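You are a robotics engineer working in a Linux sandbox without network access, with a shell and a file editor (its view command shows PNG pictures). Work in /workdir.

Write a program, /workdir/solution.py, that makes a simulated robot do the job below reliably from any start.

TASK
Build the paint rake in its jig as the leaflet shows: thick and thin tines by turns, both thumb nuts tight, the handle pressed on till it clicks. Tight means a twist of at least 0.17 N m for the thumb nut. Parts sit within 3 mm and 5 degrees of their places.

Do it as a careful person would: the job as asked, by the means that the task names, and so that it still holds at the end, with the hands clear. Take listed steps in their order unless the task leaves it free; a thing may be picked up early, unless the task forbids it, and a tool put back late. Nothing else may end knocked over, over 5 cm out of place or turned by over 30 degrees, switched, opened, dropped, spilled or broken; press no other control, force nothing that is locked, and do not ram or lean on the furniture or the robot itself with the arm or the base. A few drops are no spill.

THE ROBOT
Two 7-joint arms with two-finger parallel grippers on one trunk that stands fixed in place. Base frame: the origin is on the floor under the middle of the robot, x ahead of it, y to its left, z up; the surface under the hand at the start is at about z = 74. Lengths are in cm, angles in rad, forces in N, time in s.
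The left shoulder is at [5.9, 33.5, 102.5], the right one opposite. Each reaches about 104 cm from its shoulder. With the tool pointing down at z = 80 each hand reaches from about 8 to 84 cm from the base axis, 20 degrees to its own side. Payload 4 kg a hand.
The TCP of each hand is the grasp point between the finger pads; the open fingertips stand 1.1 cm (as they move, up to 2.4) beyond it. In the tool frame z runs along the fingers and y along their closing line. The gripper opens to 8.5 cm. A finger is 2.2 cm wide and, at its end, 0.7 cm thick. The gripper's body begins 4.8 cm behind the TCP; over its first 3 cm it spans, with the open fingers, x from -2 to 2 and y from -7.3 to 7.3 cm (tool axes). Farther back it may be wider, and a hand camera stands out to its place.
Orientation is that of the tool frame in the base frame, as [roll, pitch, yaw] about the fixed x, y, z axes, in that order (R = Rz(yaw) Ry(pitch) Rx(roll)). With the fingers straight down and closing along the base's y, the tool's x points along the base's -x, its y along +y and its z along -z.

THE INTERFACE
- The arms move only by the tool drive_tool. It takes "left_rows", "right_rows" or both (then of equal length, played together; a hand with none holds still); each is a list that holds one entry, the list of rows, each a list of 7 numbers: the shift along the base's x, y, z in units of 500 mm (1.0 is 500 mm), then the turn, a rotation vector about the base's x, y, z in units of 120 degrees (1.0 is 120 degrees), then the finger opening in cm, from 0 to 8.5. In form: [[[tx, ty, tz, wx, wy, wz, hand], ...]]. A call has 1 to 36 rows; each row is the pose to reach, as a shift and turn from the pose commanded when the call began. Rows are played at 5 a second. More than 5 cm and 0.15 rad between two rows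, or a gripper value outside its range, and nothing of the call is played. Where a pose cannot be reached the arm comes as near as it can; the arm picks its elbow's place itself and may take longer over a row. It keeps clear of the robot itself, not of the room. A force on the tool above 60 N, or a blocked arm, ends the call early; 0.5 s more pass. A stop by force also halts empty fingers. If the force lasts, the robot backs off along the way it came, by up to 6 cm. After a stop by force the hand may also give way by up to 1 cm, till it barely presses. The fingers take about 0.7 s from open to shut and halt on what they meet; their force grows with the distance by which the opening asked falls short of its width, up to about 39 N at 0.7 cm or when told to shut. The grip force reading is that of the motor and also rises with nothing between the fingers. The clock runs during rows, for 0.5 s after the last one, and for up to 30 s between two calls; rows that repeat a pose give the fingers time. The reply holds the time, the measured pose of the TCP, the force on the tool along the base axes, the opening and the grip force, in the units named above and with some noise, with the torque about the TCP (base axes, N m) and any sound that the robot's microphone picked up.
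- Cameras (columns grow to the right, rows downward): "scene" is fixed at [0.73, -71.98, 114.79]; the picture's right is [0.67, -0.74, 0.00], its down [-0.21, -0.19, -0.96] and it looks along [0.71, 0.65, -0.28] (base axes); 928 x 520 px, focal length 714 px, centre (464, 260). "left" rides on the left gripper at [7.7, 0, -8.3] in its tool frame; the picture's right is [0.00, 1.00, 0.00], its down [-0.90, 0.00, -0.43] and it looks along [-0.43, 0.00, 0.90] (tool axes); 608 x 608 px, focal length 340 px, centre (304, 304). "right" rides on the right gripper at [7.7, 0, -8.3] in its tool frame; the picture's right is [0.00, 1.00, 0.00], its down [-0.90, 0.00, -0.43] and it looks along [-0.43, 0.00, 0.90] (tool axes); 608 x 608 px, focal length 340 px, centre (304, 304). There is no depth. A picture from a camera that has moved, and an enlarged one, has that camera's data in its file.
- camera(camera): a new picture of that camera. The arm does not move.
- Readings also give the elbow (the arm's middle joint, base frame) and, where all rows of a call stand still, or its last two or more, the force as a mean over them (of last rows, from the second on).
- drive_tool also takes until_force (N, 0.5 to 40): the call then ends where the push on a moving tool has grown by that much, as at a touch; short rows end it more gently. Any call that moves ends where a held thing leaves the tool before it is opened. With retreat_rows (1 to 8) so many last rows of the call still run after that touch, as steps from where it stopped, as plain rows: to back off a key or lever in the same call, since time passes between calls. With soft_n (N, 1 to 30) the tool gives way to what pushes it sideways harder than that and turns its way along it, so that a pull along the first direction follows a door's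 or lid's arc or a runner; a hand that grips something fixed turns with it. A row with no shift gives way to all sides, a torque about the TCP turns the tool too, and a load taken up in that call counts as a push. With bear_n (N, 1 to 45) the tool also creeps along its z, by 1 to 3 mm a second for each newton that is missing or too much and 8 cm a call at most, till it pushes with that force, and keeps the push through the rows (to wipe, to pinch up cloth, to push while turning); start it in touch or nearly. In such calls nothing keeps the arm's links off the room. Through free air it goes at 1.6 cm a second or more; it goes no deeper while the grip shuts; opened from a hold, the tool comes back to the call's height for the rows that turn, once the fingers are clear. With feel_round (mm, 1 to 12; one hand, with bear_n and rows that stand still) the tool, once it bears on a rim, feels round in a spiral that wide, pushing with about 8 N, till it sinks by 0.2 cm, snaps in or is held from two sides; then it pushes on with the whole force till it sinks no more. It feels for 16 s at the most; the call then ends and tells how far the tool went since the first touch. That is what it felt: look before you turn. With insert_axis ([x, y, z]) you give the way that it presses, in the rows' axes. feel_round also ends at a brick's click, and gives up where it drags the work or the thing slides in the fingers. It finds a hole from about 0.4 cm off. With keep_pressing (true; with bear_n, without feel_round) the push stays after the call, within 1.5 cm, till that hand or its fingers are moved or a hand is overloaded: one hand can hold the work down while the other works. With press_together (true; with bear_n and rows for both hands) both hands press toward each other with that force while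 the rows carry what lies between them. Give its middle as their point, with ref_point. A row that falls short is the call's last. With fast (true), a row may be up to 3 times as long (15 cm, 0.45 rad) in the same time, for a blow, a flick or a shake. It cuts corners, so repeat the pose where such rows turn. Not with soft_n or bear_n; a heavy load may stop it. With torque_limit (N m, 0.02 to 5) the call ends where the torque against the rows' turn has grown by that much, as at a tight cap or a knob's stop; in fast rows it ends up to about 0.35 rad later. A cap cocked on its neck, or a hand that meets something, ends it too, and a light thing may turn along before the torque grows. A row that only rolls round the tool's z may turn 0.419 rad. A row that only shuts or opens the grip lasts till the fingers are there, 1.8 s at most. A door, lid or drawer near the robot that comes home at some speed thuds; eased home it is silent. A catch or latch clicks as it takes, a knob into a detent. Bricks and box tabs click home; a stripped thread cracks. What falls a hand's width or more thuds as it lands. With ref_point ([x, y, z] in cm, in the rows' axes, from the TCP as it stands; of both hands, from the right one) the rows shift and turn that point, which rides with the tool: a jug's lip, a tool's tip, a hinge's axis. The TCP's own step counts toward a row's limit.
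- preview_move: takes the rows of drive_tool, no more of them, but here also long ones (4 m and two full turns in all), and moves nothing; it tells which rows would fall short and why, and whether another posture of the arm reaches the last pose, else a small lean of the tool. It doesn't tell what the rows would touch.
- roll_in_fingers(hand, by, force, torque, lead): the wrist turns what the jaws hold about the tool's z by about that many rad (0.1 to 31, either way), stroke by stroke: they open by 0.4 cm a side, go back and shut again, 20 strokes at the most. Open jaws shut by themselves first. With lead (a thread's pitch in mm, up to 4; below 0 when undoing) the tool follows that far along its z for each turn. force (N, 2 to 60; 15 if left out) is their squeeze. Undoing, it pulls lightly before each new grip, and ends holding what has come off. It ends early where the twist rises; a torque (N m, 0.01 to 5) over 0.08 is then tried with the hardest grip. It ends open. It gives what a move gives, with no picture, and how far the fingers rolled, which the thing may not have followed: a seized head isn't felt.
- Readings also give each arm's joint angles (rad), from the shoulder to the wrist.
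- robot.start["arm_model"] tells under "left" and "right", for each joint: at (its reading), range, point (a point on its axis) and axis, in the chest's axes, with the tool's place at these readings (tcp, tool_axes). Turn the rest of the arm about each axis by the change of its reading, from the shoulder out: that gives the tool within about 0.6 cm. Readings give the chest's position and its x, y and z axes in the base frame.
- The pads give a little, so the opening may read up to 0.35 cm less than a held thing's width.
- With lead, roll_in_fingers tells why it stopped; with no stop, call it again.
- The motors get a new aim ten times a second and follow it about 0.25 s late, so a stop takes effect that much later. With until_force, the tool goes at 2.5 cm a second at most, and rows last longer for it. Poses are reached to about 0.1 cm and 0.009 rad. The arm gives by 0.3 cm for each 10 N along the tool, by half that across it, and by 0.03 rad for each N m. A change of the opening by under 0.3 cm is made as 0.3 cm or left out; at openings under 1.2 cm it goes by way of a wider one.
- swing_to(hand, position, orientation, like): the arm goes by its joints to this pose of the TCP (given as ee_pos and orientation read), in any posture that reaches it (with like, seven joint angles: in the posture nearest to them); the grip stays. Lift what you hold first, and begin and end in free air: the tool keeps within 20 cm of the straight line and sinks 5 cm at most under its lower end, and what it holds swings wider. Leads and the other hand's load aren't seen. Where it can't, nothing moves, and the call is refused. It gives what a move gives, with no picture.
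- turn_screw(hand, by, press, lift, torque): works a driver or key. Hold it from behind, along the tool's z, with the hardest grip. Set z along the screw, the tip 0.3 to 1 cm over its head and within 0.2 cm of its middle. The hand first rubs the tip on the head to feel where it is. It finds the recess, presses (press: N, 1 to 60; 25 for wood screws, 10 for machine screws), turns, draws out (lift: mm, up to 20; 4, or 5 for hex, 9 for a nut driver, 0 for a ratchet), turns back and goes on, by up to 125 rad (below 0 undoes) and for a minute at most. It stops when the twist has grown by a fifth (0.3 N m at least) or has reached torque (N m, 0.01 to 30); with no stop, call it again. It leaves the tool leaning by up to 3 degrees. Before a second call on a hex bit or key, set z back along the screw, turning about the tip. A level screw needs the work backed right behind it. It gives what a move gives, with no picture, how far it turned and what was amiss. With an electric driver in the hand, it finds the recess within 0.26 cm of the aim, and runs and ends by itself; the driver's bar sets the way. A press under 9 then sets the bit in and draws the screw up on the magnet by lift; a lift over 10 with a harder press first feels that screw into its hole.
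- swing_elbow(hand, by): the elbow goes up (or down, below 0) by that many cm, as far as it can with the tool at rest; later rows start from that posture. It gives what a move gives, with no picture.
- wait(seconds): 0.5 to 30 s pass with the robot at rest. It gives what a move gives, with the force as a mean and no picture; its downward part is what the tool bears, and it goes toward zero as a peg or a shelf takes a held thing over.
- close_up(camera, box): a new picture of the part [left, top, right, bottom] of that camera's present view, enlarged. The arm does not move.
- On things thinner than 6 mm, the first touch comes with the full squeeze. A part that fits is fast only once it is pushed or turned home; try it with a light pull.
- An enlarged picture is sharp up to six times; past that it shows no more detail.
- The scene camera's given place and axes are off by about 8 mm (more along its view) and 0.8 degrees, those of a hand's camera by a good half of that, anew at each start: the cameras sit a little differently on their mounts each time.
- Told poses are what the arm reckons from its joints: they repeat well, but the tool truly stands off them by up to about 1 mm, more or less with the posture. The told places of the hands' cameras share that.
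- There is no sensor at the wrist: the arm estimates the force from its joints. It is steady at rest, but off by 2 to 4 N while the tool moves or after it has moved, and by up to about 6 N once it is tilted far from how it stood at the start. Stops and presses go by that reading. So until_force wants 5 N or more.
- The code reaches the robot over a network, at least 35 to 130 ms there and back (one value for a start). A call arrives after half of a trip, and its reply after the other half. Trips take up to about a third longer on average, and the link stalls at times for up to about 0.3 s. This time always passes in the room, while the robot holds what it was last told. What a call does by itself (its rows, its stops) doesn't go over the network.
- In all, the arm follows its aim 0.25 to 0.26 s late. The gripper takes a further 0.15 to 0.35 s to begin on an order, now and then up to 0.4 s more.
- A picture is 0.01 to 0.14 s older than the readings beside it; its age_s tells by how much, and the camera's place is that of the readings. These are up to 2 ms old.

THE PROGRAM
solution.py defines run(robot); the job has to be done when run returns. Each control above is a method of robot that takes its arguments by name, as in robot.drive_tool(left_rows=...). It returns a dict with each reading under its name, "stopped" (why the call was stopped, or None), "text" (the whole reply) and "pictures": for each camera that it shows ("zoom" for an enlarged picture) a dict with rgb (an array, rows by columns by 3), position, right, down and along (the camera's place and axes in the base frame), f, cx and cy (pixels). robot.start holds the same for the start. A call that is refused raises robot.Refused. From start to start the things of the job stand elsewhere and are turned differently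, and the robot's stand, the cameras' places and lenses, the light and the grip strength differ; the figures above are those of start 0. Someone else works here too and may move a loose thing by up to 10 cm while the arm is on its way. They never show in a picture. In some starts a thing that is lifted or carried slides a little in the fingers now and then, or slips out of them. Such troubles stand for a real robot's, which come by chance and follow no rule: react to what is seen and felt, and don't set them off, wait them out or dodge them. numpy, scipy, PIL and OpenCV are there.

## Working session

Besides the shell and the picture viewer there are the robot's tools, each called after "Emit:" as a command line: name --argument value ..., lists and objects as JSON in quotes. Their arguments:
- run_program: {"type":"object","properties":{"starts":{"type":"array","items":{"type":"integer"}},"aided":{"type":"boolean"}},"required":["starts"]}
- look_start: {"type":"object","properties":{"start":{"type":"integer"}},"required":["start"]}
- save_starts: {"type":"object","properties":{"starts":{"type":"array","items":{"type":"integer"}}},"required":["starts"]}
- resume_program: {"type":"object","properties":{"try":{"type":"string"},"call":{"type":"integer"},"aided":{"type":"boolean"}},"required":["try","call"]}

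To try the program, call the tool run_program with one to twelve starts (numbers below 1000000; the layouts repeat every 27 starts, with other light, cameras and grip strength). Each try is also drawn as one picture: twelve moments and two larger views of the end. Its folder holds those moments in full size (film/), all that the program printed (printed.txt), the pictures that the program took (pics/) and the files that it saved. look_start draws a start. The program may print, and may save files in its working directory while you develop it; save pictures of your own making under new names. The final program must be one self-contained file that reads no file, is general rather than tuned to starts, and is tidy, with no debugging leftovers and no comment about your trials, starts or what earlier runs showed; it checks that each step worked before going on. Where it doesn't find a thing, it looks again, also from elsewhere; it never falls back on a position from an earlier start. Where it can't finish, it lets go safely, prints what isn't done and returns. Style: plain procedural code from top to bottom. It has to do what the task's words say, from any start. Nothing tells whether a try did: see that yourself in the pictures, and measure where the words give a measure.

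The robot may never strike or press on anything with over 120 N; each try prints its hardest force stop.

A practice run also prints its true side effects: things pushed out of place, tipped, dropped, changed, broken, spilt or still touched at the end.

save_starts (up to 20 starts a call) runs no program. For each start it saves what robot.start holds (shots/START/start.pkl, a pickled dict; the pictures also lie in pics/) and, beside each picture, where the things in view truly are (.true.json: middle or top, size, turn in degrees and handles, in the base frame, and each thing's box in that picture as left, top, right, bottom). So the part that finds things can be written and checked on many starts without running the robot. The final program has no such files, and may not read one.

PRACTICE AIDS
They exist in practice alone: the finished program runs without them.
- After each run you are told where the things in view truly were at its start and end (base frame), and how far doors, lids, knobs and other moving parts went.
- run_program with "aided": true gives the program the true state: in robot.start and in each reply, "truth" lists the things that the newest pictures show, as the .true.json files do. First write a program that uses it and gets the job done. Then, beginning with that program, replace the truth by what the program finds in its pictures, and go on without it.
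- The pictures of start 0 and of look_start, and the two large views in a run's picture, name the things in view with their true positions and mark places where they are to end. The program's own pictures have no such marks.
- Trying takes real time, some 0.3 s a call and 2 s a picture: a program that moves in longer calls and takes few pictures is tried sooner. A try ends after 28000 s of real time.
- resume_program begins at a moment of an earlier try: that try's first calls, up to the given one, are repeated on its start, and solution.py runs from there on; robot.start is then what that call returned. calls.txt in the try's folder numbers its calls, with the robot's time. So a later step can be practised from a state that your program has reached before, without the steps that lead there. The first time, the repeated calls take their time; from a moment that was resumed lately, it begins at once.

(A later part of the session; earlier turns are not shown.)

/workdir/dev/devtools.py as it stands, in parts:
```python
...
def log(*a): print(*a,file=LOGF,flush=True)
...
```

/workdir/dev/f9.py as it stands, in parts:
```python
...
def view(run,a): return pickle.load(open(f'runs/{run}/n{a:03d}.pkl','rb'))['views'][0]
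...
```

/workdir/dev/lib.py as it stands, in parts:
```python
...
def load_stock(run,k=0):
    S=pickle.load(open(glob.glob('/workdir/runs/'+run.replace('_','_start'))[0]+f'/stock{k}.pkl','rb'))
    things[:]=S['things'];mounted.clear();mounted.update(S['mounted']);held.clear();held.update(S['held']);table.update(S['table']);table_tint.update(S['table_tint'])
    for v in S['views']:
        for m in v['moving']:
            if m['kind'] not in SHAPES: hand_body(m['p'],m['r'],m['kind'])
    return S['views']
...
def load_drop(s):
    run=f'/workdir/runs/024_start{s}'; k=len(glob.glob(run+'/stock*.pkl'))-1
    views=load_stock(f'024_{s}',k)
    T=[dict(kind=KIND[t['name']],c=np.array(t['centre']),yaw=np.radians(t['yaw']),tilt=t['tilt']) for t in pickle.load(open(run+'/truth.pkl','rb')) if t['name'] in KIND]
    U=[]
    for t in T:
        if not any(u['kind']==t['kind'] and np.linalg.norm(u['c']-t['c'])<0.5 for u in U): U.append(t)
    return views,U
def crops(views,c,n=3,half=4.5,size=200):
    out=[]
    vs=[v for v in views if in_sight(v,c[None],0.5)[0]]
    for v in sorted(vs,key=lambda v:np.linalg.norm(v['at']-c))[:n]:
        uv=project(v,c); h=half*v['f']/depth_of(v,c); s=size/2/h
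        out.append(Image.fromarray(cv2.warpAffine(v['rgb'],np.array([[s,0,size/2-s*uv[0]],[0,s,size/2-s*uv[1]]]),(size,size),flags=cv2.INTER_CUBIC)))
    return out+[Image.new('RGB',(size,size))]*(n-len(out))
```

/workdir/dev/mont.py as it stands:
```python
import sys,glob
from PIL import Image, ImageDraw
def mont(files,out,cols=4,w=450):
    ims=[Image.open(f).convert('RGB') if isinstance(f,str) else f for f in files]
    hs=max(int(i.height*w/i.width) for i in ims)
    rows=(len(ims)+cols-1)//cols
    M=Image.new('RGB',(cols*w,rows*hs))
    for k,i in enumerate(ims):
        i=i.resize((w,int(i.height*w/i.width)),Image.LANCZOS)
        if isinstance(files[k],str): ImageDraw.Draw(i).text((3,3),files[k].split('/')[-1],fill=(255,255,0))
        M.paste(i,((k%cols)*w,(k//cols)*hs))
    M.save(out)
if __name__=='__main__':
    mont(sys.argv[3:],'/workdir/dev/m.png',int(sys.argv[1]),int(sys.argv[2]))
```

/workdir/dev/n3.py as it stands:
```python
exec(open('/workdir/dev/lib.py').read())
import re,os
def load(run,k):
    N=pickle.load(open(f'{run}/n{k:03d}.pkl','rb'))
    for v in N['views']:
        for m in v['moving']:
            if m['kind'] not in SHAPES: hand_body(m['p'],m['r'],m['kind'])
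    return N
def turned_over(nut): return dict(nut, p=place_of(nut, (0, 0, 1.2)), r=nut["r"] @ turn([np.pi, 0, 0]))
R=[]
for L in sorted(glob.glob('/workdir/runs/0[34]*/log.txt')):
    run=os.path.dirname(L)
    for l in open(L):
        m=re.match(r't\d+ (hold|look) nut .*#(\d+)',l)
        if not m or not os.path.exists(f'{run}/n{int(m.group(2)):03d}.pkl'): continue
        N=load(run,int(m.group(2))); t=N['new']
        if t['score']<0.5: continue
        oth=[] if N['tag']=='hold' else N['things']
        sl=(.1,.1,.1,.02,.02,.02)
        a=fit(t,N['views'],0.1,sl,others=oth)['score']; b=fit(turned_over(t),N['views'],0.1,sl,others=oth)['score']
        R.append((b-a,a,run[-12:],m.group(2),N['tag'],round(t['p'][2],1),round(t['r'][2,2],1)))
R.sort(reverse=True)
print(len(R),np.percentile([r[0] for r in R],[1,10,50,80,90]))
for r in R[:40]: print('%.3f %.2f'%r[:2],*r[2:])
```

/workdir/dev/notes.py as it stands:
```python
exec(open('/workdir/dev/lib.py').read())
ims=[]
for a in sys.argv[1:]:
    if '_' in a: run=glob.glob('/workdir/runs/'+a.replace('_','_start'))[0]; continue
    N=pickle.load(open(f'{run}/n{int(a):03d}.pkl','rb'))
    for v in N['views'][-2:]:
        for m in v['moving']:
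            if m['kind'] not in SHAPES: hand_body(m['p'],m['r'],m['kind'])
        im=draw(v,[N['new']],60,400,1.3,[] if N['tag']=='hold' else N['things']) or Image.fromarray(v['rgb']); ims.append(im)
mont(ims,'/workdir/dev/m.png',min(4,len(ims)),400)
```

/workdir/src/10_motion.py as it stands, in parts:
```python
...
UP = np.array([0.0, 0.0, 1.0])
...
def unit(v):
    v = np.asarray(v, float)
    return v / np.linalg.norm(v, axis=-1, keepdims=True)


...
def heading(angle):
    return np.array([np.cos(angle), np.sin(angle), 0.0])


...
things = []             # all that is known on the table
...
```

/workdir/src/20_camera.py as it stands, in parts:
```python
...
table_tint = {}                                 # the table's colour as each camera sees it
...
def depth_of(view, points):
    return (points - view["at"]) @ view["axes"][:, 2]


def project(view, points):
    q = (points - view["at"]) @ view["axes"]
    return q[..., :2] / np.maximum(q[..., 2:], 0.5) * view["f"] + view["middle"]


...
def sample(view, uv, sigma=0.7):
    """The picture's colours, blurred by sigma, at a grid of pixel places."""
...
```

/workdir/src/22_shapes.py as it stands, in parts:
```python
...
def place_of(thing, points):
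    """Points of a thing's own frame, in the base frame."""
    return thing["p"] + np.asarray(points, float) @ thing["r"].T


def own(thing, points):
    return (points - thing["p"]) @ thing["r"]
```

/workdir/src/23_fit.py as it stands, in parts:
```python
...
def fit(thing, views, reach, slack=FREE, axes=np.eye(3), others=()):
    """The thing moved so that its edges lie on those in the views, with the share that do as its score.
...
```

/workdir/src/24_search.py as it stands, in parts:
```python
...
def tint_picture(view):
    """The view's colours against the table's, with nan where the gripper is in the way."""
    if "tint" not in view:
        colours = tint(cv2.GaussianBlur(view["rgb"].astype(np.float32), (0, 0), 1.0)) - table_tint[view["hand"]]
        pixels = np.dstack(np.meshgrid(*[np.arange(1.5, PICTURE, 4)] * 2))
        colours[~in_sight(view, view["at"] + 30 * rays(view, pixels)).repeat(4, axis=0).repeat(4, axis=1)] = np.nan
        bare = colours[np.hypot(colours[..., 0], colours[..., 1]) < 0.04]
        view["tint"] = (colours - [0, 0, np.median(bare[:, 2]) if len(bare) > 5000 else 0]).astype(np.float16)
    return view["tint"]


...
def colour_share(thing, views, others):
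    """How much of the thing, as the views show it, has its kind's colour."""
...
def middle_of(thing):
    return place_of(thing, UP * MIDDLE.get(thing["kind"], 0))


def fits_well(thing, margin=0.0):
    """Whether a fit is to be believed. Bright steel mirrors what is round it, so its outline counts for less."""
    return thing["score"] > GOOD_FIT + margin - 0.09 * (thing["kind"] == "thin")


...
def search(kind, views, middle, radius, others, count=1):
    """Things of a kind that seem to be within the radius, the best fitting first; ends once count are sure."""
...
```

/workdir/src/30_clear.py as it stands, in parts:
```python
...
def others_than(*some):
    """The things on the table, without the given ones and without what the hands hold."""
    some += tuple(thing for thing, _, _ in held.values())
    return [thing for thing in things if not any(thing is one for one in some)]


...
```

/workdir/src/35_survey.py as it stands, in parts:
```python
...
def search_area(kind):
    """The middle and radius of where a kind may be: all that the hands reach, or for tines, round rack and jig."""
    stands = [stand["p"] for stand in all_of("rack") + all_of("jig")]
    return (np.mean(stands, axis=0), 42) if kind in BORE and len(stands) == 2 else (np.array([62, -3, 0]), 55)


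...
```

```bash
cd /workdir; cat > dev/n4.py <<'E'
exec(open('/workdir/dev/n3.py').read().split('R=[]')[0])
def mouth(nut, view, th=0.12):
    top = own(nut, view["at"])[2] > 0.6
    radii = np.linspace(0.56, 0.2, 37)
    spokes = np.array([heading(k * np.pi / 18) for k in range(36)])
    points = place_of(nut, spokes[:, None] * radii[:, None] + 1.2 * top * UP)
    shade = np.log(sample(view, project(view, points), 1.5).mean(axis=2) + 8)
    differs = abs(shade - shade[:, :5].mean(axis=1, keepdims=True)) > th
    rim = radii[np.where(differs.any(axis=1), differs.argmax(axis=1), -1)]
    return top, np.median(rim[:18] + rim[18:]) / 2
R=[]
for L in sorted(glob.glob('/workdir/runs/0[34]*/log.txt')):
    run=os.path.dirname(L)
    for l in open(L):
        m=re.match(r't\d+ (hold|look) nut .*#(\d+)',l)
        if not m or not os.path.exists(f'{run}/n{int(m.group(2)):03d}.pkl'): continue
        N=load(run,int(m.group(2))); t=N['new']
        if t['score']<0.5: continue
        v=N['views'][-1]
        R.append((mouth(t,v)[1],mouth(t,v,.07)[1],mouth(t,v,.2)[1],t['score'],run[-12:],m.group(2),N['tag'],round(t['p'][2],1),round(t['r'][2,2],1),round(unit(own(t,v['at']))[2],2),round(v['f']/depth_of(v,t['p']))))
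R.sort(reverse=True)
print(len(R),np.percentile([r[0] for r in R],[1,10,50,80,90]))
for r in R[:28]+R[-8:]: print('%.3f %.3f %.3f %.2f'%r[:4],*r[4:])
E
time python3 dev/n4.py
```

```text
697 [0.31 0.34 0.34 0.34 0.34]
0.428 0.435 0.425 0.77 045_start114 106 look 84.2 1.0 0.86 106
0.423 0.443 0.370 0.53 045_start114 82 look 74.6 0.6 0.8 100
0.423 0.430 0.415 0.81 045_start114 98 look 83.1 1.0 0.88 100
0.420 0.425 0.415 0.85 045_start114 87 look 75.1 1.0 0.91 102
0.420 0.425 0.410 0.81 045_start114 102 look 83.3 1.0 0.87 102
0.418 0.425 0.413 0.75 045_start114 88 look 75.0 1.0 0.88 101
0.415 0.420 0.410 0.75 045_start114 89 hold 78.0 1.0 0.81 135
0.415 0.420 0.410 0.74 045_start114 92 hold 84.7 1.0 0.81 135
0.413 0.420 0.393 0.74 045_start114 107 look 84.3 1.0 0.81 102
0.410 0.418 0.395 0.80 045_start114 95 look 83.3 1.0 0.81 100
0.408 0.415 0.398 0.80 045_start114 93 look 83.3 1.0 0.82 100
0.408 0.415 0.393 0.79 045_start114 94 look 83.3 1.0 0.81 101
0.405 0.413 0.372 0.78 045_start114 99 look 83.2 1.0 0.81 101
0.398 0.415 0.345 0.78 045_start114 103 look 83.3 1.0 0.82 100
0.370 0.403 0.335 0.84 /032_start61 77 hold 84.8 1.0 0.84 134
0.365 0.383 0.345 0.69 /033_start51 10 look 83.0 1.0 0.74 26
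0.360 0.390 0.335 0.85 /032_start52 70 hold 84.9 1.0 0.83 135
0.358 0.395 0.328 0.83 /031_start74 102 look 83.3 1.0 0.82 99
0.357 0.380 0.312 0.71 /031_start72 113 look 83.2 1.0 0.93 23
0.355 0.403 0.330 0.83 /032_start53 91 look 83.3 1.0 0.83 100
0.355 0.390 0.330 0.84 /031_start58 70 hold 84.9 1.0 0.82 133
0.355 0.380 0.300 0.76 /032_start52 115 look 83.2 1.0 0.98 22
0.355 0.378 0.323 0.60 /042_start86 145 look 83.2 1.0 0.85 22
0.355 0.375 0.335 0.82 /032_start63 73 look 74.7 0.8 0.27 104
0.355 0.375 0.325 0.66 /032_start49 126 look 83.1 1.0 0.87 22
0.355 0.362 0.345 0.52 /042_start92 96 hold 84.7 1.0 0.8 134
0.350 0.365 0.333 0.83 /032_start63 74 hold 77.7 0.8 0.25 139
0.350 0.355 0.345 0.75 045_start114 96 look 83.1 1.0 0.88 100
0.310 0.338 0.275 0.81 045_start114 83 look 75.1 0.0 0.27 103
0.307 0.360 0.225 0.81 045_start118 139 look 83.3 1.0 0.99 21
0.300 0.323 0.280 0.71 /032_start63 113 look 83.2 1.0 0.89 19
0.297 0.362 0.278 0.69 /042_start86 146 look 83.1 1.0 0.94 19
0.295 0.362 0.280 0.73 /032_start50 123 look 83.1 1.0 0.85 19
0.293 0.367 0.265 0.75 /031_start74 118 look 83.2 1.0 0.89 19
0.287 0.350 0.255 0.68 /042_start84 143 look 83.1 1.0 0.88 19
0.278 0.335 0.265 0.76 /032_start64 128 look 83.2 1.0 0.98 21
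real	0m2.317s
user	0m2.161s
sys	0m0.303s
```

```bash
cd /workdir; cat > dev/n4.py <<'E'
exec(open('/workdir/dev/n3.py').read().split('R=[]')[0])
def mouth(nut, view, th=0.12):
    top = own(nut, view["at"])[2] > 0.6
    radii = np.linspace(0.56, 0.2, 37)
    spokes = np.array([heading(k * np.pi / 18) for k in range(36)])
    points = place_of(nut, spokes[:, None] * radii[:, None] + 1.2 * top * UP)
    shade = np.log(sample(view, project(view, points), 1.5).mean(axis=2) + 8)
    change = abs(shade[:, 4:] - shade[:, :-4])
    edge = (change > th) & (change == ndimage.maximum_filter1d(change, 7, axis=1))
    rim = radii[2:-2][np.where(edge.any(axis=1), edge.argmax(axis=1), -1)]
    return top, np.median(rim[:18] + rim[18:]) / 2
R=[]
for L in sorted(glob.glob('/workdir/runs/0[34]*/log.txt')):
    run=os.path.dirname(L)
    for l in open(L):
        m=re.match(r't\d+ (hold|look) nut .*#(\d+)',l)
        if not m or not os.path.exists(f'{run}/n{int(m.group(2)):03d}.pkl'): continue
        N=load(run,int(m.group(2))); t=N['new']
        if t['score']<0.5: continue
        v=N['views'][-1]
        R.append((mouth(t,v,.1)[1],mouth(t,v,.07)[1],mouth(t,v,.15)[1],t['score'],run[-12:],m.group(2),N['tag'],round(t['p'][2],1),round(t['r'][2,2],1),round(unit(own(t,v['at']))[2],2),round(v['f']/depth_of(v,t['p']))))
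R.sort(reverse=True)
print(len(R),np.percentile([r[0] for r in R],[1,10,50,80,90]))
for r in R[:22]+R[-3:]: print('%.3f %.3f %.3f %.2f'%r[:4],*r[4:])
for c in (1,2): print(np.sort([r[c] for r in R])[::-1][:22].round(3).tolist())
E
python3 dev/n4.py; python3 dev/notes.py 045_114 82
```

```text
697 [0.24 0.32 0.33 0.33 0.33]
0.425 0.433 0.383 0.53 045_start114 82 look 74.6 0.6 0.8 100
0.415 0.415 0.415 0.81 045_start114 98 look 83.1 1.0 0.88 100
0.415 0.415 0.415 0.77 045_start114 106 look 84.2 1.0 0.86 106
0.410 0.410 0.410 0.81 045_start114 102 look 83.3 1.0 0.87 102
0.410 0.410 0.408 0.80 045_start114 93 look 83.3 1.0 0.82 100
0.410 0.410 0.390 0.78 045_start114 99 look 83.2 1.0 0.81 101
0.405 0.405 0.405 0.85 045_start114 87 look 75.1 1.0 0.91 102
0.405 0.405 0.405 0.75 045_start114 88 look 75.0 1.0 0.88 101
0.405 0.405 0.405 0.75 045_start114 89 hold 78.0 1.0 0.81 135
0.403 0.410 0.400 0.79 045_start114 94 look 83.3 1.0 0.81 101
0.403 0.408 0.395 0.80 045_start114 95 look 83.3 1.0 0.81 100
0.400 0.408 0.355 0.78 045_start114 103 look 83.3 1.0 0.82 100
0.400 0.400 0.400 0.74 045_start114 92 hold 84.7 1.0 0.81 135
0.388 0.393 0.380 0.74 045_start114 107 look 84.3 1.0 0.81 102
0.340 0.340 0.340 0.82 /032_start49 76 hold 77.7 0.8 1.0 136
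0.340 0.340 0.340 0.52 /042_start92 96 hold 84.7 1.0 0.8 134
0.335 0.335 0.335 0.88 /032_start50 104 look 83.2 1.0 1.0 123
0.335 0.335 0.335 0.86 /032_start63 101 look 83.2 1.0 1.0 119
0.335 0.335 0.335 0.86 /042_start86 130 look 83.2 1.0 1.0 120
0.335 0.335 0.335 0.86 /042_start84 124 look 83.0 1.0 1.0 120
0.335 0.335 0.335 0.86 /032_start51 107 look 83.1 1.0 1.0 120
0.335 0.335 0.335 0.86 /031_start74 103 look 83.2 1.0 1.0 121
0.235 0.305 0.235 0.71 /031_start72 114 look 83.2 1.0 0.87 19
0.235 0.237 0.235 0.72 /032_start61 124 look 83.2 1.0 1.0 21
0.225 0.292 0.225 0.81 045_start118 139 look 83.3 1.0 0.99 21
[0.433, 0.415, 0.415, 0.415, 0.41, 0.41, 0.41, 0.41, 0.408, 0.408, 0.405, 0.405, 0.405, 0.4, 0.392, 0.378, 0.37, 0.348, 0.34, 0.34, 0.335, 0.335]
[0.415, 0.415, 0.41, 0.408, 0.405, 0.405, 0.405, 0.4, 0.4, 0.395, 0.39, 0.382, 0.38, 0.355, 0.34, 0.34, 0.335, 0.335, 0.335, 0.335, 0.335, 0.335]
```

View /workdir/dev/m.png

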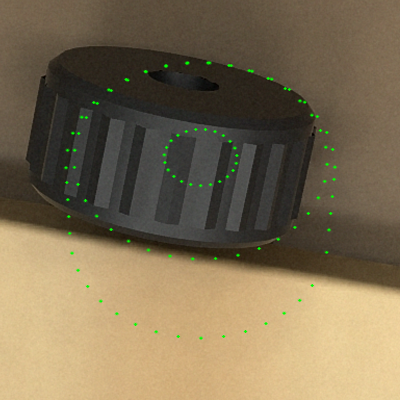

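```bash
cd /workdir; cat > dev/n5.py <<'E'
exec(open('/workdir/dev/n3.py').read().split('R=[]')[0])
R={}
for L in sorted(glob.glob('/workdir/runs/0[34]*/log.txt')):
    run=os.path.dirname(L); lines=open(L).read().split('\n')
    for i,l in enumerate(lines):
        m=re.match(r't\d+ look (\w+) .*#(\d+)',l)
        if not m or not os.path.exists(f'{run}/n{int(m.group(2)):03d}.pkl'): continue
        N=load(run,int(m.group(2))); t=N['new']
        if not fits_well(t): continue
        ing=any(x.startswith('  grasp') for x in lines[i+1:i+3])
        a=fit(t,N['views'][-1:],0.1,(.01,.01,.01,.001,.001,.001),others=N['things'])['score']
        R.setdefault((t['kind'],ing),[]).append((round(a,2),round(t['score'],2),run[-11:].replace('start',''),m.group(2),len(N['views'])))
for k in sorted(R):
    v=sorted(R[k]); print(k,len(v),'med',np.median([x[0] for x in v]),' '.join('%.2f/%.2f %s#%s(%d)'%x for x in v[:5]))
E
time python3 dev/n5.py
```

```text
('clamp', False) 71 med 0.78 0.62/0.78 032_64#127(3) 0.70/0.77 031_58#109(2) 0.71/0.78 032_50#117(2) 0.72/0.77 032_52#110(2) 0.72/0.79 032_49#64(2)
('clamp', True) 66 med 0.85 0.17/0.52 45_118#70(2) 0.39/0.75 042_86#79(2) 0.65/0.73 038_60#72(2) 0.74/0.75 042_86#78(1) 0.75/0.79 45_114#67(2)
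('handle', False) 17 med 0.81 0.71/0.80 032_53#119(3) 0.77/0.72 042_86#147(3) 0.78/0.80 031_58#117(3) 0.79/0.83 032_64#130(3) 0.80/0.82 45_108#130(3)
('handle', True) 176 med 0.84 0.39/0.63 45_118#3(2) 0.50/0.57 032_49#113(2) 0.61/0.71 45_114#8(2) 0.62/0.68 032_64#3(2) 0.69/0.69 032_49#112(1)
('jig', False) 56 med 0.78 0.71/0.78 031_72#6(2) 0.72/0.72 042_92#6(1) 0.72/0.73 038_60#5(1) 0.72/0.80 031_74#9(2) 0.73/0.73 45_108#12(1)
('nut', False) 498 med 0.84 0.53/0.53 45_114#82(1) 0.59/0.60 042_86#145(3) 0.59/0.69 031_56#130(3) 0.60/0.69 042_86#146(3) 0.60/0.73 032_49#98(2)
('nut', True) 104 med 0.85 0.52/0.69 032_49#75(2) 0.58/0.71 042_86#104(2) 0.62/0.74 45_118#83(2) 0.78/0.72 45_118#92(2) 0.78/0.81 45_108#82(2)
('spine', False) 496 med 0.79 0.30/0.74 032_49#28(2) 0.31/0.74 032_52#28(2) 0.35/0.71 031_58#21(2) 0.38/0.73 032_51#26(2) 0.40/0.72 45_114#29(2)
('spine', True) 70 med 0.87 0.39/0.65 042_86#3(2) 0.71/0.71 042_86#2(1) 0.74/0.82 031_56#6(2) 0.76/0.79 031_56#4(2) 0.79/0.84 032_50#3(2)
('thick', False) 113 med 0.8 0.65/0.65 033_51#4(2) 0.66/0.79 034_54#26(2) 0.67/0.79 042_84#20(2) 0.69/0.79 034_65#76(2) 0.72/0.81 034_55#31(2)
('thick', True) 310 med 0.82 0.28/0.57 042_86#38(2) 0.47/0.68 45_108#38(2) 0.50/0.68 032_51#29(2) 0.55/0.71 032_51#22(2) 0.57/0.71 043_89#7(2)
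('thin', False) 73 med 0.68 0.44/0.44 034_62#86(1) 0.49/0.49 033_51#5(2) 0.58/0.70 042_86#50(2) 0.59/0.73 032_61#60(2) 0.60/0.70 031_56#58(2)
('thin', True) 176 med 0.72 0.38/0.54 032_52#45(2) 0.47/0.62 031_74#55(2) 0.50/0.56 034_55#71(2) 0.52/0.52 034_55#70(1) 0.55/0.63 032_52#52(2)
real	0m38.857s
user	0m28.508s
sys	0m3.142s
```

```bash
cd /workdir; python3 dev/notes.py 042_86 3 38 79 045_118 3 032_49 75 032_52 45
```

```text
(no output)
```

View /workdir/dev/m.png

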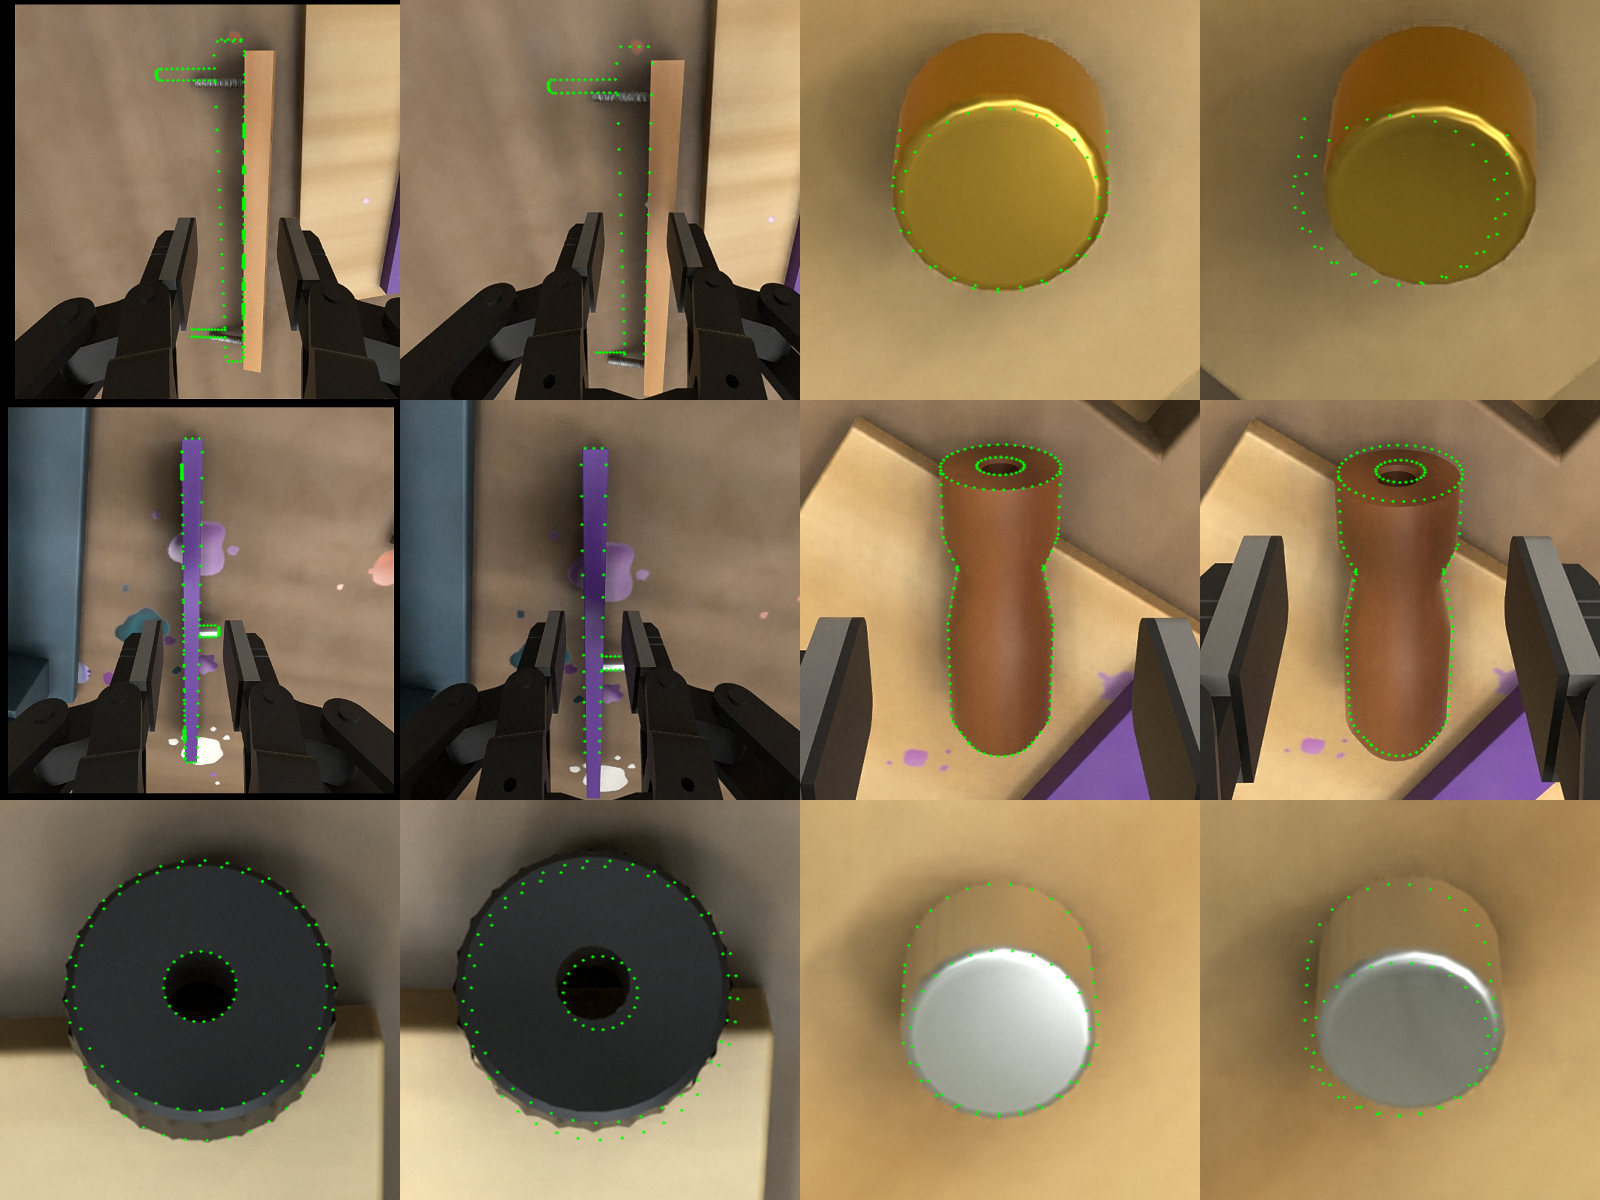

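```bash
cd /workdir; cat > dev/n6.py <<'E'
exec(open('/workdir/dev/n3.py').read().split('R=[]')[0])
R={}
for L in sorted(glob.glob('/workdir/runs/0[34]*/log.txt')):
    run=os.path.dirname(L); lines=open(L).read().split('\n')
    st=sorted(glob.glob(run+'/stat*.pkl')+glob.glob(run+'/stock*.pkl'))
    if not st: continue
    table_tint.update(pickle.load(open(st[0],'rb'))['table_tint'])
    for i,l in enumerate(lines):
        m=re.match(r't\d+ look (\w+) .*#(\d+)',l)
        if not m or not os.path.exists(f'{run}/n{int(m.group(2)):03d}.pkl'): continue
        if not any(x.startswith('  grasp') for x in lines[i+1:i+3]): continue
        N=load(run,int(m.group(2))); t=N['new']
        if not fits_well(t): continue
        a=fit(t,N['views'][-1:],0.3,(.1,.1,.1,.01,.01,.01),others=N['things'])['score']
        c=colour_share(t,N['views'][-1:],N['things'])
        R.setdefault(t['kind'],[]).append((round(a,2),round(float(c),2),run[-11:].replace('start',''),m.group(2),len(N['views'])))
for k in sorted(R):
    v=sorted(R[k]); print(k,len(v),' '.join('%.2f/%.2f %s#%s(%d)'%x for x in v[:4]))
    v=sorted(R[k],key=lambda x:x[1]); print('     colour',' '.join('%.2f/%.2f %s#%s(%d)'%x for x in v[:7]))
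E
time python3 dev/n6.py; grep -n -A12 "#3$" runs/042_start86/log.txt | cut -c1-200
```

```text
clamp 66 0.17/0.00 45_118#70(2) 0.74/0.89 042_86#78(1) 0.75/0.88 042_86#79(2) 0.80/0.87 032_63#56(1)
     colour 0.17/0.00 45_118#70(2) 0.87/0.50 042_86#83(2) 0.87/0.62 042_86#82(1) 0.86/0.63 042_86#70(2) 0.82/0.65 042_84#69(2) 0.84/0.67 042_84#84(2) 0.83/0.69 042_84#68(1)
handle 176 0.65/0.72 032_49#113(2) 0.66/0.83 032_49#112(1) 0.76/0.84 042_84#129(1) 0.77/0.77 038_60#124(2)
     colour 0.82/0.13 45_108#111(1) 0.83/0.13 45_118#122(2) 0.82/0.17 45_108#112(2) 0.84/0.34 45_118#121(1) 0.85/0.42 032_50#110(2) 0.85/0.42 45_108#3(2) 0.86/0.44 042_92#122(2)
nut 104 0.78/0.89 032_63#73(2) 0.79/0.81 45_118#92(2) 0.80/0.87 032_63#72(1) 0.81/0.75 032_51#72(1)
     colour 0.83/0.12 042_86#103(1) 0.85/0.16 031_74#77(1) 0.83/0.16 042_86#104(2) 0.87/0.20 032_51#63(1) 0.85/0.21 031_72#65(1) 0.86/0.22 038_60#84(2) 0.86/0.25 031_72#66(2)
spine 70 0.40/0.00 042_86#3(2) 0.72/0.00 042_86#2(1) 0.74/0.55 031_56#6(2) 0.79/0.77 032_50#3(2)
     colour 0.72/0.00 042_86#2(1) 0.40/0.00 042_86#3(2) 0.74/0.55 031_56#6(2) 0.87/0.56 034_55#4(2) 0.87/0.59 031_56#11(2) 0.89/0.61 032_61#5(2) 0.87/0.62 032_63#1(2)
thick 310 0.77/0.83 042_86#38(2) 0.77/0.86 032_52#31(2) 0.77/0.89 034_59#44(1) 0.78/0.86 042_86#31(2)
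     colour 0.79/0.12 034_59#45(2) 0.87/0.64 034_59#48(2) 0.79/0.65 034_65#14(2) 0.86/0.66 034_59#47(1) 0.87/0.69 034_57#49(1) 0.84/0.69 034_62#33(1) 0.81/0.71 034_62#34(2)
thin 176 0.52/0.53 034_55#70(1) 0.54/0.84 034_55#71(2) 0.62/0.51 043_89#15(1) 0.63/0.73 034_62#89(2)
     colour 0.62/0.51 043_89#15(1) 0.52/0.53 034_55#70(1) 0.69/0.70 034_55#83(2) 0.73/0.71 034_62#58(2) 0.72/0.73 032_53#38(2) 0.63/0.73 034_62#89(2) 0.74/0.73 043_89#10(2)
44:t134 look spine p [ 48.2  -33.32  75.47] d [ 0.01  0.02 -0.04] rot [1.05 0.18 0.2 ] s0.65 n346 #3
45-  grasp right spine colour [np.float32(0.0)] cost 3.9 z [ 0.19  0.02 -0.98] tips [3.96 0.83 0.69] gap 3.0
46-  call drive_tool {'until_force': 10} t 138.3 right [ 47.9  -29.39  78.62] F [ 1.8 -1.1  0.9] op 3.04 stopped in row 5 (right hand): the force on the tool changed ["stopped in row 5 (right hand): t
47-  call drive_tool {'until_force': 10} t 140.6 right [ 47.85 -29.34  78.62] F [ 0.8 -1.8  1.9] op 3.04 stopped in row 5 (right hand): the force on the tool changed ["stopped in row 5 (right hand): t
48-  call drive_tool {'until_force': 10} t 142.8 right [ 47.82 -29.35  78.61] F [ 1.4 -0.7  1.9] op 3.04 stopped in row 4 (right hand): the force on the tool changed ["stopped in row 4 (right hand): t
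49-MISHAP t144 the fingers met something beside the spine
50-  call swing_to {'hand': 'right', 'position': [42, -40, 102], 'like': [-0.3, 0.3, -0.1, 1.7, 0.0, 1.2, 1.8], 'orientation': [3.141592653589793, 0.0, 1.5707963267948966]} t 255.7 right [ 41.99 -40. 
51-  closer spine [ 49.52 -34.02  75.32] 14.8 5 [(array([ 50.1, -34.1,  75.2]), np.float64(0.61)), (array([ 50.1, -34.1,  75.2]), np.float64(0.61))]
52-  stock leaflet [78.   -8.25 73.92] [0.3  0.   0.96] yaw-90 s0.00
53-  stock board [ 62.64 -30.06  73.87] [-0. -0.  1.] yaw86 s0.75
54-  stock rack [60.62 28.11 73.96] [-0. -0.  1.] yaw90 s0.78
55-  stock jig [51.27  6.57 74.03] [-0.  0.  1.] yaw178 s0.81
56-  stock clamp [ 60.99 -29.91  74.78] [-0.02  0.    1.  ] yaw86 s0.81
real	1m5.959s
user	0m59.328s
sys	0m4.302s
```

```bash
cd /workdir; grep -n -A42 "#69$" runs/045_start118/log.txt | cut -c1-330
```

```text
179:t569 look clamp p [ 65.83 -21.72  74.87] d [-0.04  0.03  0.05] rot [ 0.02  0.19 -0.05] s0.85 n0 #69
180-t570 look clamp p [ 65.82 -21.72  74.87] d [-0.01  0.    0.  ] rot [-0.02  0.17 -0.01] s0.52 n0 #70
181-  grasp right clamp colour [np.float32(0.46)] cost 0.3 z [-0. -0. -1.] tips [-0.   -0.    0.18] gap 4.2
182-  call drive_tool {'until_force': 10} t 575.3 right [ 66.46 -21.62  79.37] F [-0.6 -0.7  1.4] op 4.29 stopped in row 5 (right hand): the force on the tool changed ["stopped in row 5 (right hand): the force on the tool changed by as much as was asked; the commanded pose now lies on the row's line, as far along as the tool got
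183-  call drive_tool {'until_force': 10} t 578.7 right [ 66.06 -21.7   78.08] F [0.6 0.7 1.2] op 4.17 stopped in row 7 (right hand): the force on the tool changed ["stopped in row 7 (right hand): the force on the tool changed by as much as was asked; the commanded pose now lies on the row's line, as far along as the tool got"]
184-  call drive_tool {'until_force': 10} t 580.8 right [ 66.14 -21.66  78.  ] F [-0.7 -1.7  9.3] op 4.29  []
185-  call drive_tool {} t 584.3 right [ 65.58 -21.73  77.31] F [-2.   0.6  1.4] op 0.0 stopped in row 1 (right hand): the force on the tool passed  ['stopped in row 1 (right hand): the force on the tool passed its limit at 60 N (the readings are from after the stop); the commanded pose is now the measured one']
186-MISHAP t587 the fingers missed the clamp bar
187-  stock leaflet [81.51  6.63 73.97] [ 0.29 -0.03  0.96] yaw-95 s0.00
188-  stock board [ 67.53 -21.69  73.86] [-0. -0.  1.] yaw93 s0.75
189-  stock rack [65.4  37.98 73.89] [-0.  0.  1.] yaw90 s0.78
190-  stock jig [50.91  2.27 74.07] [-0. -0.  1.] yaw40 s0.81
191-  stock spine [50.82  2.21 79.88] [-0.01 -0.    1.  ] yaw40 s0.83
192-  stock thick [45.19 -2.52 80.97] [-0.01  0.    1.  ] yaw40 s0.85
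193-  stock thick [49.04  0.7  81.24] [ 0.01 -0.    1.  ] yaw40 s0.86
194-  stock thick [56.24  6.85 81.05] [ 0. -0.  1.] yaw40 s0.86
195-  stock thick [52.6   3.77 81.19] [-0.   -0.01  1.  ] yaw40 s0.86
196-  stock thin [47.07 -0.81 81.22] [ 0. -0.  1.] yaw40 s0.73
197-  stock thin [50.76  2.23 81.22] [-0. -0.  1.] yaw41 s0.76
198-  stock thin [54.35  5.25 81.04] [-0.01 -0.01  1.  ] yaw40 s0.79
199-  stock clamp [ 70.09 -20.25  74.87] [0.01 0.   1.  ] yaw92 s0.75
200-  stock handle [52.07 -9.   81.87] [-0.01 -0.   -1.  ] yaw-17 s0.73
201-  stock nut [ 75.75 -13.02  74.86] [0.01 0.   1.  ] yaw-3 s0.72
202-  stock nut [60.61  9.61 75.2 ] [ 0.75  0.64 -0.17] yaw-59 s0.71
203-t680 look clamp p [ 70.1  -20.18  74.89] d [0.01 0.07 0.02] rot [ 0.1  -0.04 -0.12] s0.86 n0 #71
204-t682 look clamp p [ 70.13 -20.19  74.89] d [ 0.03 -0.01 -0.  ] rot [-0.01 -0.17  0.02] s0.87 n0 #72
205-  grasp right clamp colour [np.float32(0.89)] cost 0.3 z [-0.01  0.   -1.  ] tips [0.01 0.03 0.18] gap 4.2
206-  call drive_tool {'until_force': 10} t 687.0 right [ 70.45 -20.17  78.2 ] F [-0.5 -0.3  8.3] op 4.35  []
207-  call drive_tool {} t 690.4 right [ 70.12 -20.19  78.39] F [-0.7 -0.5 -0.4] op 1.2 stopped in row 1 (right hand): the force on the tool passed  ['stopped in row 1 (right hand): the force on the tool passed its limit at 60 N (the readings are from after the stop); the commanded pose is now the measured one']
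208-MISHAP t695 the fingers missed the clamp bar
209-  closer nut [ 75.84 -12.88  75.45] 4.2 5 [(array([ 75.8, -12.9,  74.9]), np.float64(0.78))]
210-  stock leaflet [81.51  6.63 73.97] [ 0.29 -0.03  0.96] yaw-95 s0.00
211-  stock board [ 67.52 -21.62  73.92] [-0. -0.  1.] yaw93 s0.65
212-  stock rack [65.45 38.02 73.88] [-0. -0.  1.] yaw90 s0.72
213-  stock jig [50.96  2.26 74.06] [0. 0. 1.] yaw40 s0.81
214-  stock spine [50.88  2.22 79.87] [-0.01 -0.    1.  ] yaw40 s0.83
215-  stock thick [45.25 -2.5  80.99] [-0.  0.  1.] yaw40 s0.85
216-  stock thick [49.1   0.72 81.24] [0.01 0.   1.  ] yaw40 s0.86
217-  stock thick [56.31  6.86 81.01] [ 0.01 -0.    1.  ] yaw40 s0.86
218-  stock thick [52.67  3.79 81.17] [ 0.   -0.01  1.  ] yaw40 s0.86
219-  stock thin [47.14 -0.8  81.23] [ 0.01 -0.    1.  ] yaw40 s0.73
220-  stock thin [50.83  2.24 81.21] [0. 0. 1.] yaw41 s0.76
221-  stock thin [54.42  5.27 81.01] [-0. -0.  1.] yaw40 s0.79
```

```bash
cd /workdir; ls runs/045_start118 | grep -E "stock|close"; ls runs/045_start114 | grep -E "stock|close" | tr '\n' ' '; cat > dev/n7.py <<'E'
exec(open('/workdir/dev/lib.py').read())
DEBUG=1
views=load_stock('045_118',int(sys.argv[1]))
for k in ('clamp','handle'):
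    DEBUG=0
    things.extend(search(k,views,*search_area(k),others_than(),1)[:1])
DEBUG=1
F=search('nut',views,*search_area('nut'),others_than(),2)
print([(middle_of(t),round(t['score'],2)) for t in F])
ims=crops(views,np.array([61,10,75.1]),4,4,250)+crops(views,np.array([72.5,-20.2,75.5]),4,6,250)
mont(ims,'/workdir/dev/m.png',4,250)
E
python3 dev/n7.py 2
```

```text
close2.pkl
close5.pkl
stock0.pkl
stock1.pkl
stock3.pkl
stock4.pkl
stock6.pkl
close1.pkl close11.pkl close12.pkl close13.pkl close14.pkl close16.pkl close18.pkl close19.pkl close21.pkl close22.pkl close23.pkl close25.pkl close26.pkl close28.pkl close29.pkl close3.pkl close30.pkl close31.pkl close33.pkl close34.pkl close35.pkl close4.pkl close5.pkl close7.pkl close8.pkl stock0.pkl stock10.pkl stock15.pkl stock17.pkl stock2.pkl stock20.pkl stock24.pkl stock27.pkl stock32.pkl stock6.pkl stock9.pkl Traceback (most recent call last):
  File "/workdir/dev/n7.py", line 3, in <module>
    views=load_stock('045_118',int(sys.argv[1]))
  File "<string>", line 36, in load_stock
FileNotFoundError: [Errno 2] No such file or directory: '/workdir/runs/045_start118/stock2.pkl'
```

View /workdir/dev/m.png

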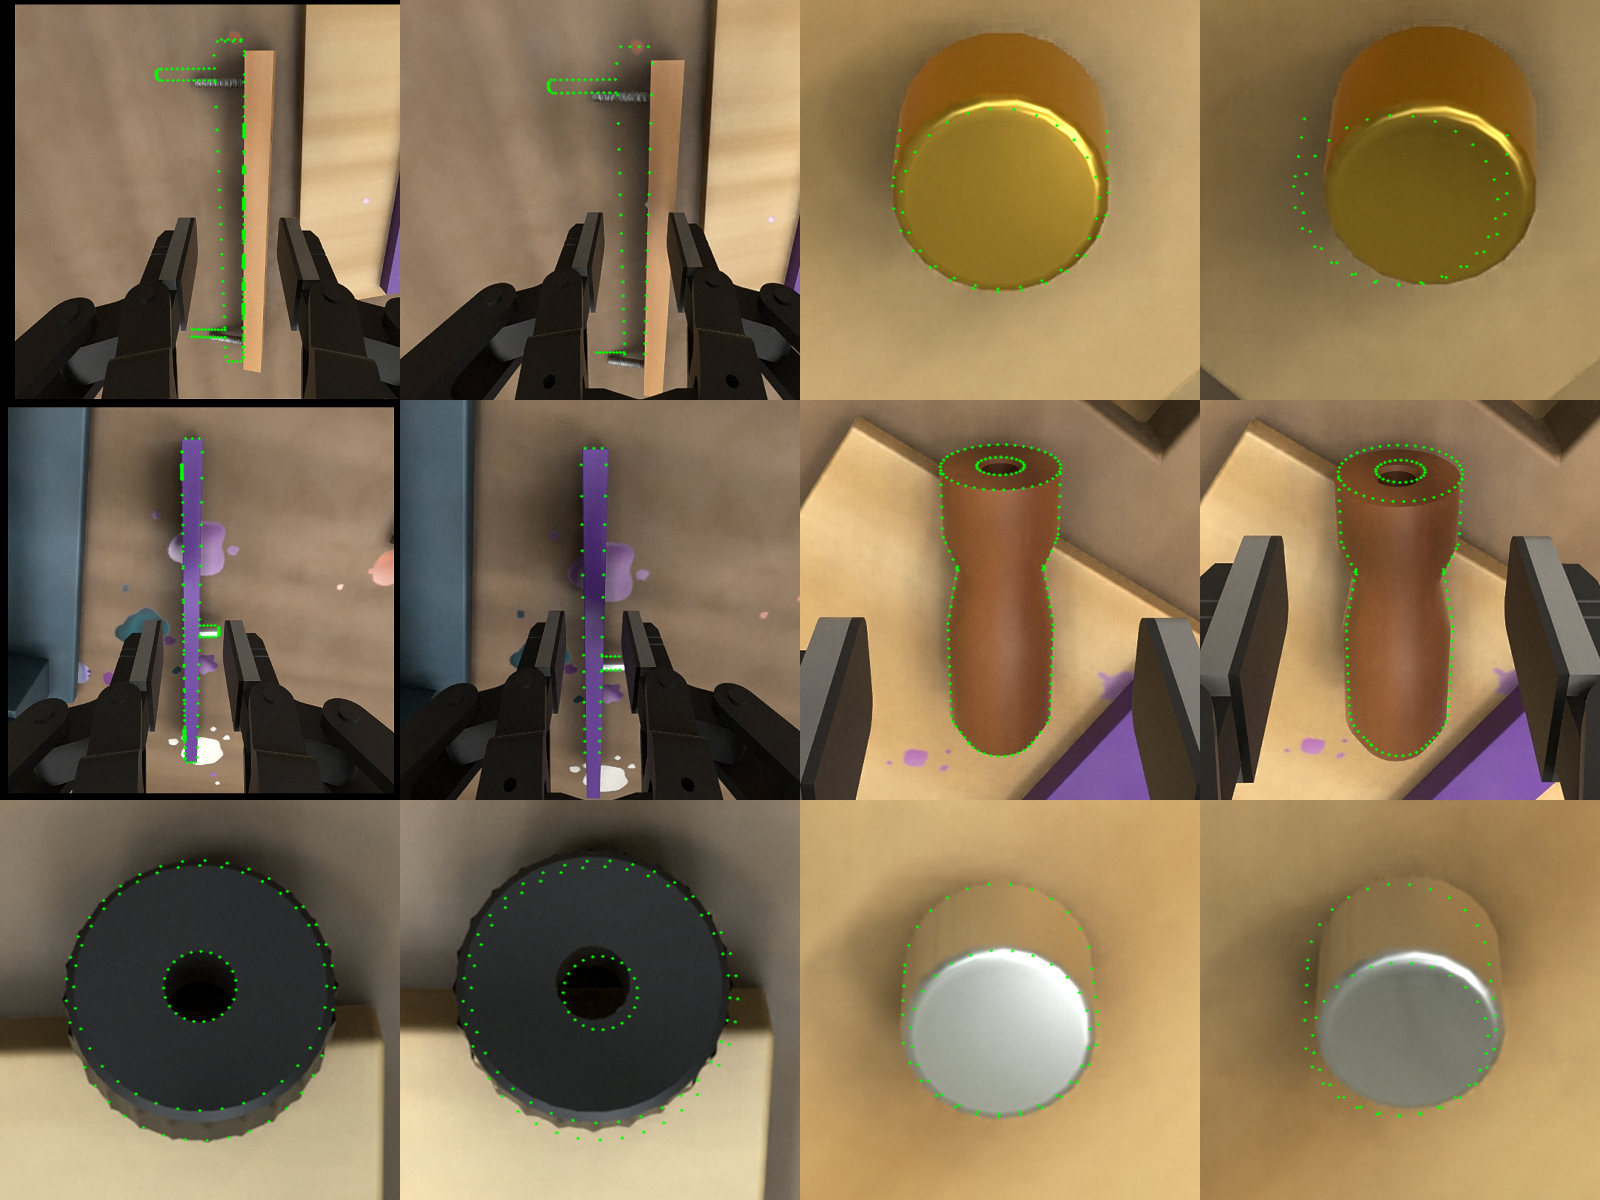

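```bash
cd /workdir; grep -n -E "MISHAP|closer" runs/045_start118/log.txt | cut -c1-120; python3 dev/n7.py 3 | cut -c1-200
```

```text
63:MISHAP t193 stood on end at [52.   -9.   73.97]
64:  closer nut [ 72.58 -20.28  75.44] 4.2 5 [(array([ 72.6, -20.3,  74.7]), np.float64(0.72))]
186:MISHAP t587 the fingers missed the clamp bar
208:MISHAP t695 the fingers missed the clamp bar
209:  closer nut [ 75.84 -12.88  75.45] 4.2 5 [(array([ 75.8, -12.9,  74.9]), np.float64(0.78))]
331:MISHAP t1442 the handle is not where it was
    nut [ 73.   -20.25  75.47] 0.0 [0.69 0.5  0.52 0.51 0.52 0.64 0.69 0.   0.   0.   0.  ] 0.68 0.9 [ 72.61 -20.27  75.47]
    nut [ 75.75 -13.    75.47] 0.0 [0.72 0.   0.7  0.   0.53 0.6  0.61 0.   0.   0.   0.  ] 0.72 0.97 [ 75.76 -13.02  75.46]
    nut [ 79.5  -46.25  75.47] 0.0 [0.43 0.37 0.56 0.   0.39 0.47 0.49 0.43 0.41 0.39 0.35] 0.52 0.63 [ 79.62 -46.05  75.99]
    nut [44.5  -2.5  75.47] 0.0 [0.   0.   0.   0.   0.   0.   0.   0.   0.34 0.37 0.  ] 0.38 0.58 [44.64 -2.37 75.79]
    nut [ 71.5  -38.5   75.47] 0.0 [0.38 0.36 0.31 0.34 0.36 0.   0.41 0.   0.35 0.   0.  ] 0.41 0.92 [ 72.34 -38.9   74.38]
    nut [61.75 10.5  75.47] 0.0 [0.   0.   0.   0.   0.   0.   0.   0.   0.   0.   0.55] 0.59 0.94 [61.8  10.26 75.61]
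    nut [64.75 50.75 75.47] 0.0 [0.26 0.3  0.27 0.24 0.23 0.26 0.26 0.   0.22 0.29 0.28] 0.32 0.8 [65.2  50.91 74.88]
    nut [ 73.   -20.25  75.47] 0.0 [0.69 0.5  0.52 0.51 0.52 0.64 0.69 0.   0.   0.   0.  ] 0.68 0.9 [ 72.61 -20.27  75.47]
    nut [ 75.   -13.25  76.67] 0.0 [0.72 0.6  0.42 0.46 0.71 0.64 0.65 0.45 0.44 0.58 0.42] 0.71 0.0 [ 75.76 -13.02  75.46]
    nut [ 72.   -20.25  76.67] 0.0 [0.49 0.41 0.45 0.43 0.45 0.57 0.66 0.41 0.48 0.43 0.47] 0.69 0.9 [ 72.61 -20.27  75.47]
    nut [ 79.5  -46.25  75.47] 0.0 [0.43 0.37 0.56 0.   0.39 0.47 0.49 0.43 0.41 0.39 0.35] 0.52 0.63 [ 79.62 -46.05  75.99]
    nut [ 71.25 -38.    76.67] 0.0 [0. 0. 0. 0. 0. 0. 0. 0. 0. 0. 0.] 0.0 0.7 [ 71.67 -38.41  76.39]
    nut [61.5  10.75 76.67] 0.0 [0.   0.   0.   0.   0.   0.   0.   0.43 0.   0.   0.62] 0.71 0.86 [61.06  9.99 75.1 ]
[(array([ 75.76, -13.02,  75.46]), np.float64(0.72)), (array([61.06,  9.99, 75.1 ]), np.float64(0.71)), (array([ 72.61, -20.27,  75.47]), np.float64(0.69)), (array([ 72.61, -20.27,  75.47]), np.float6
```

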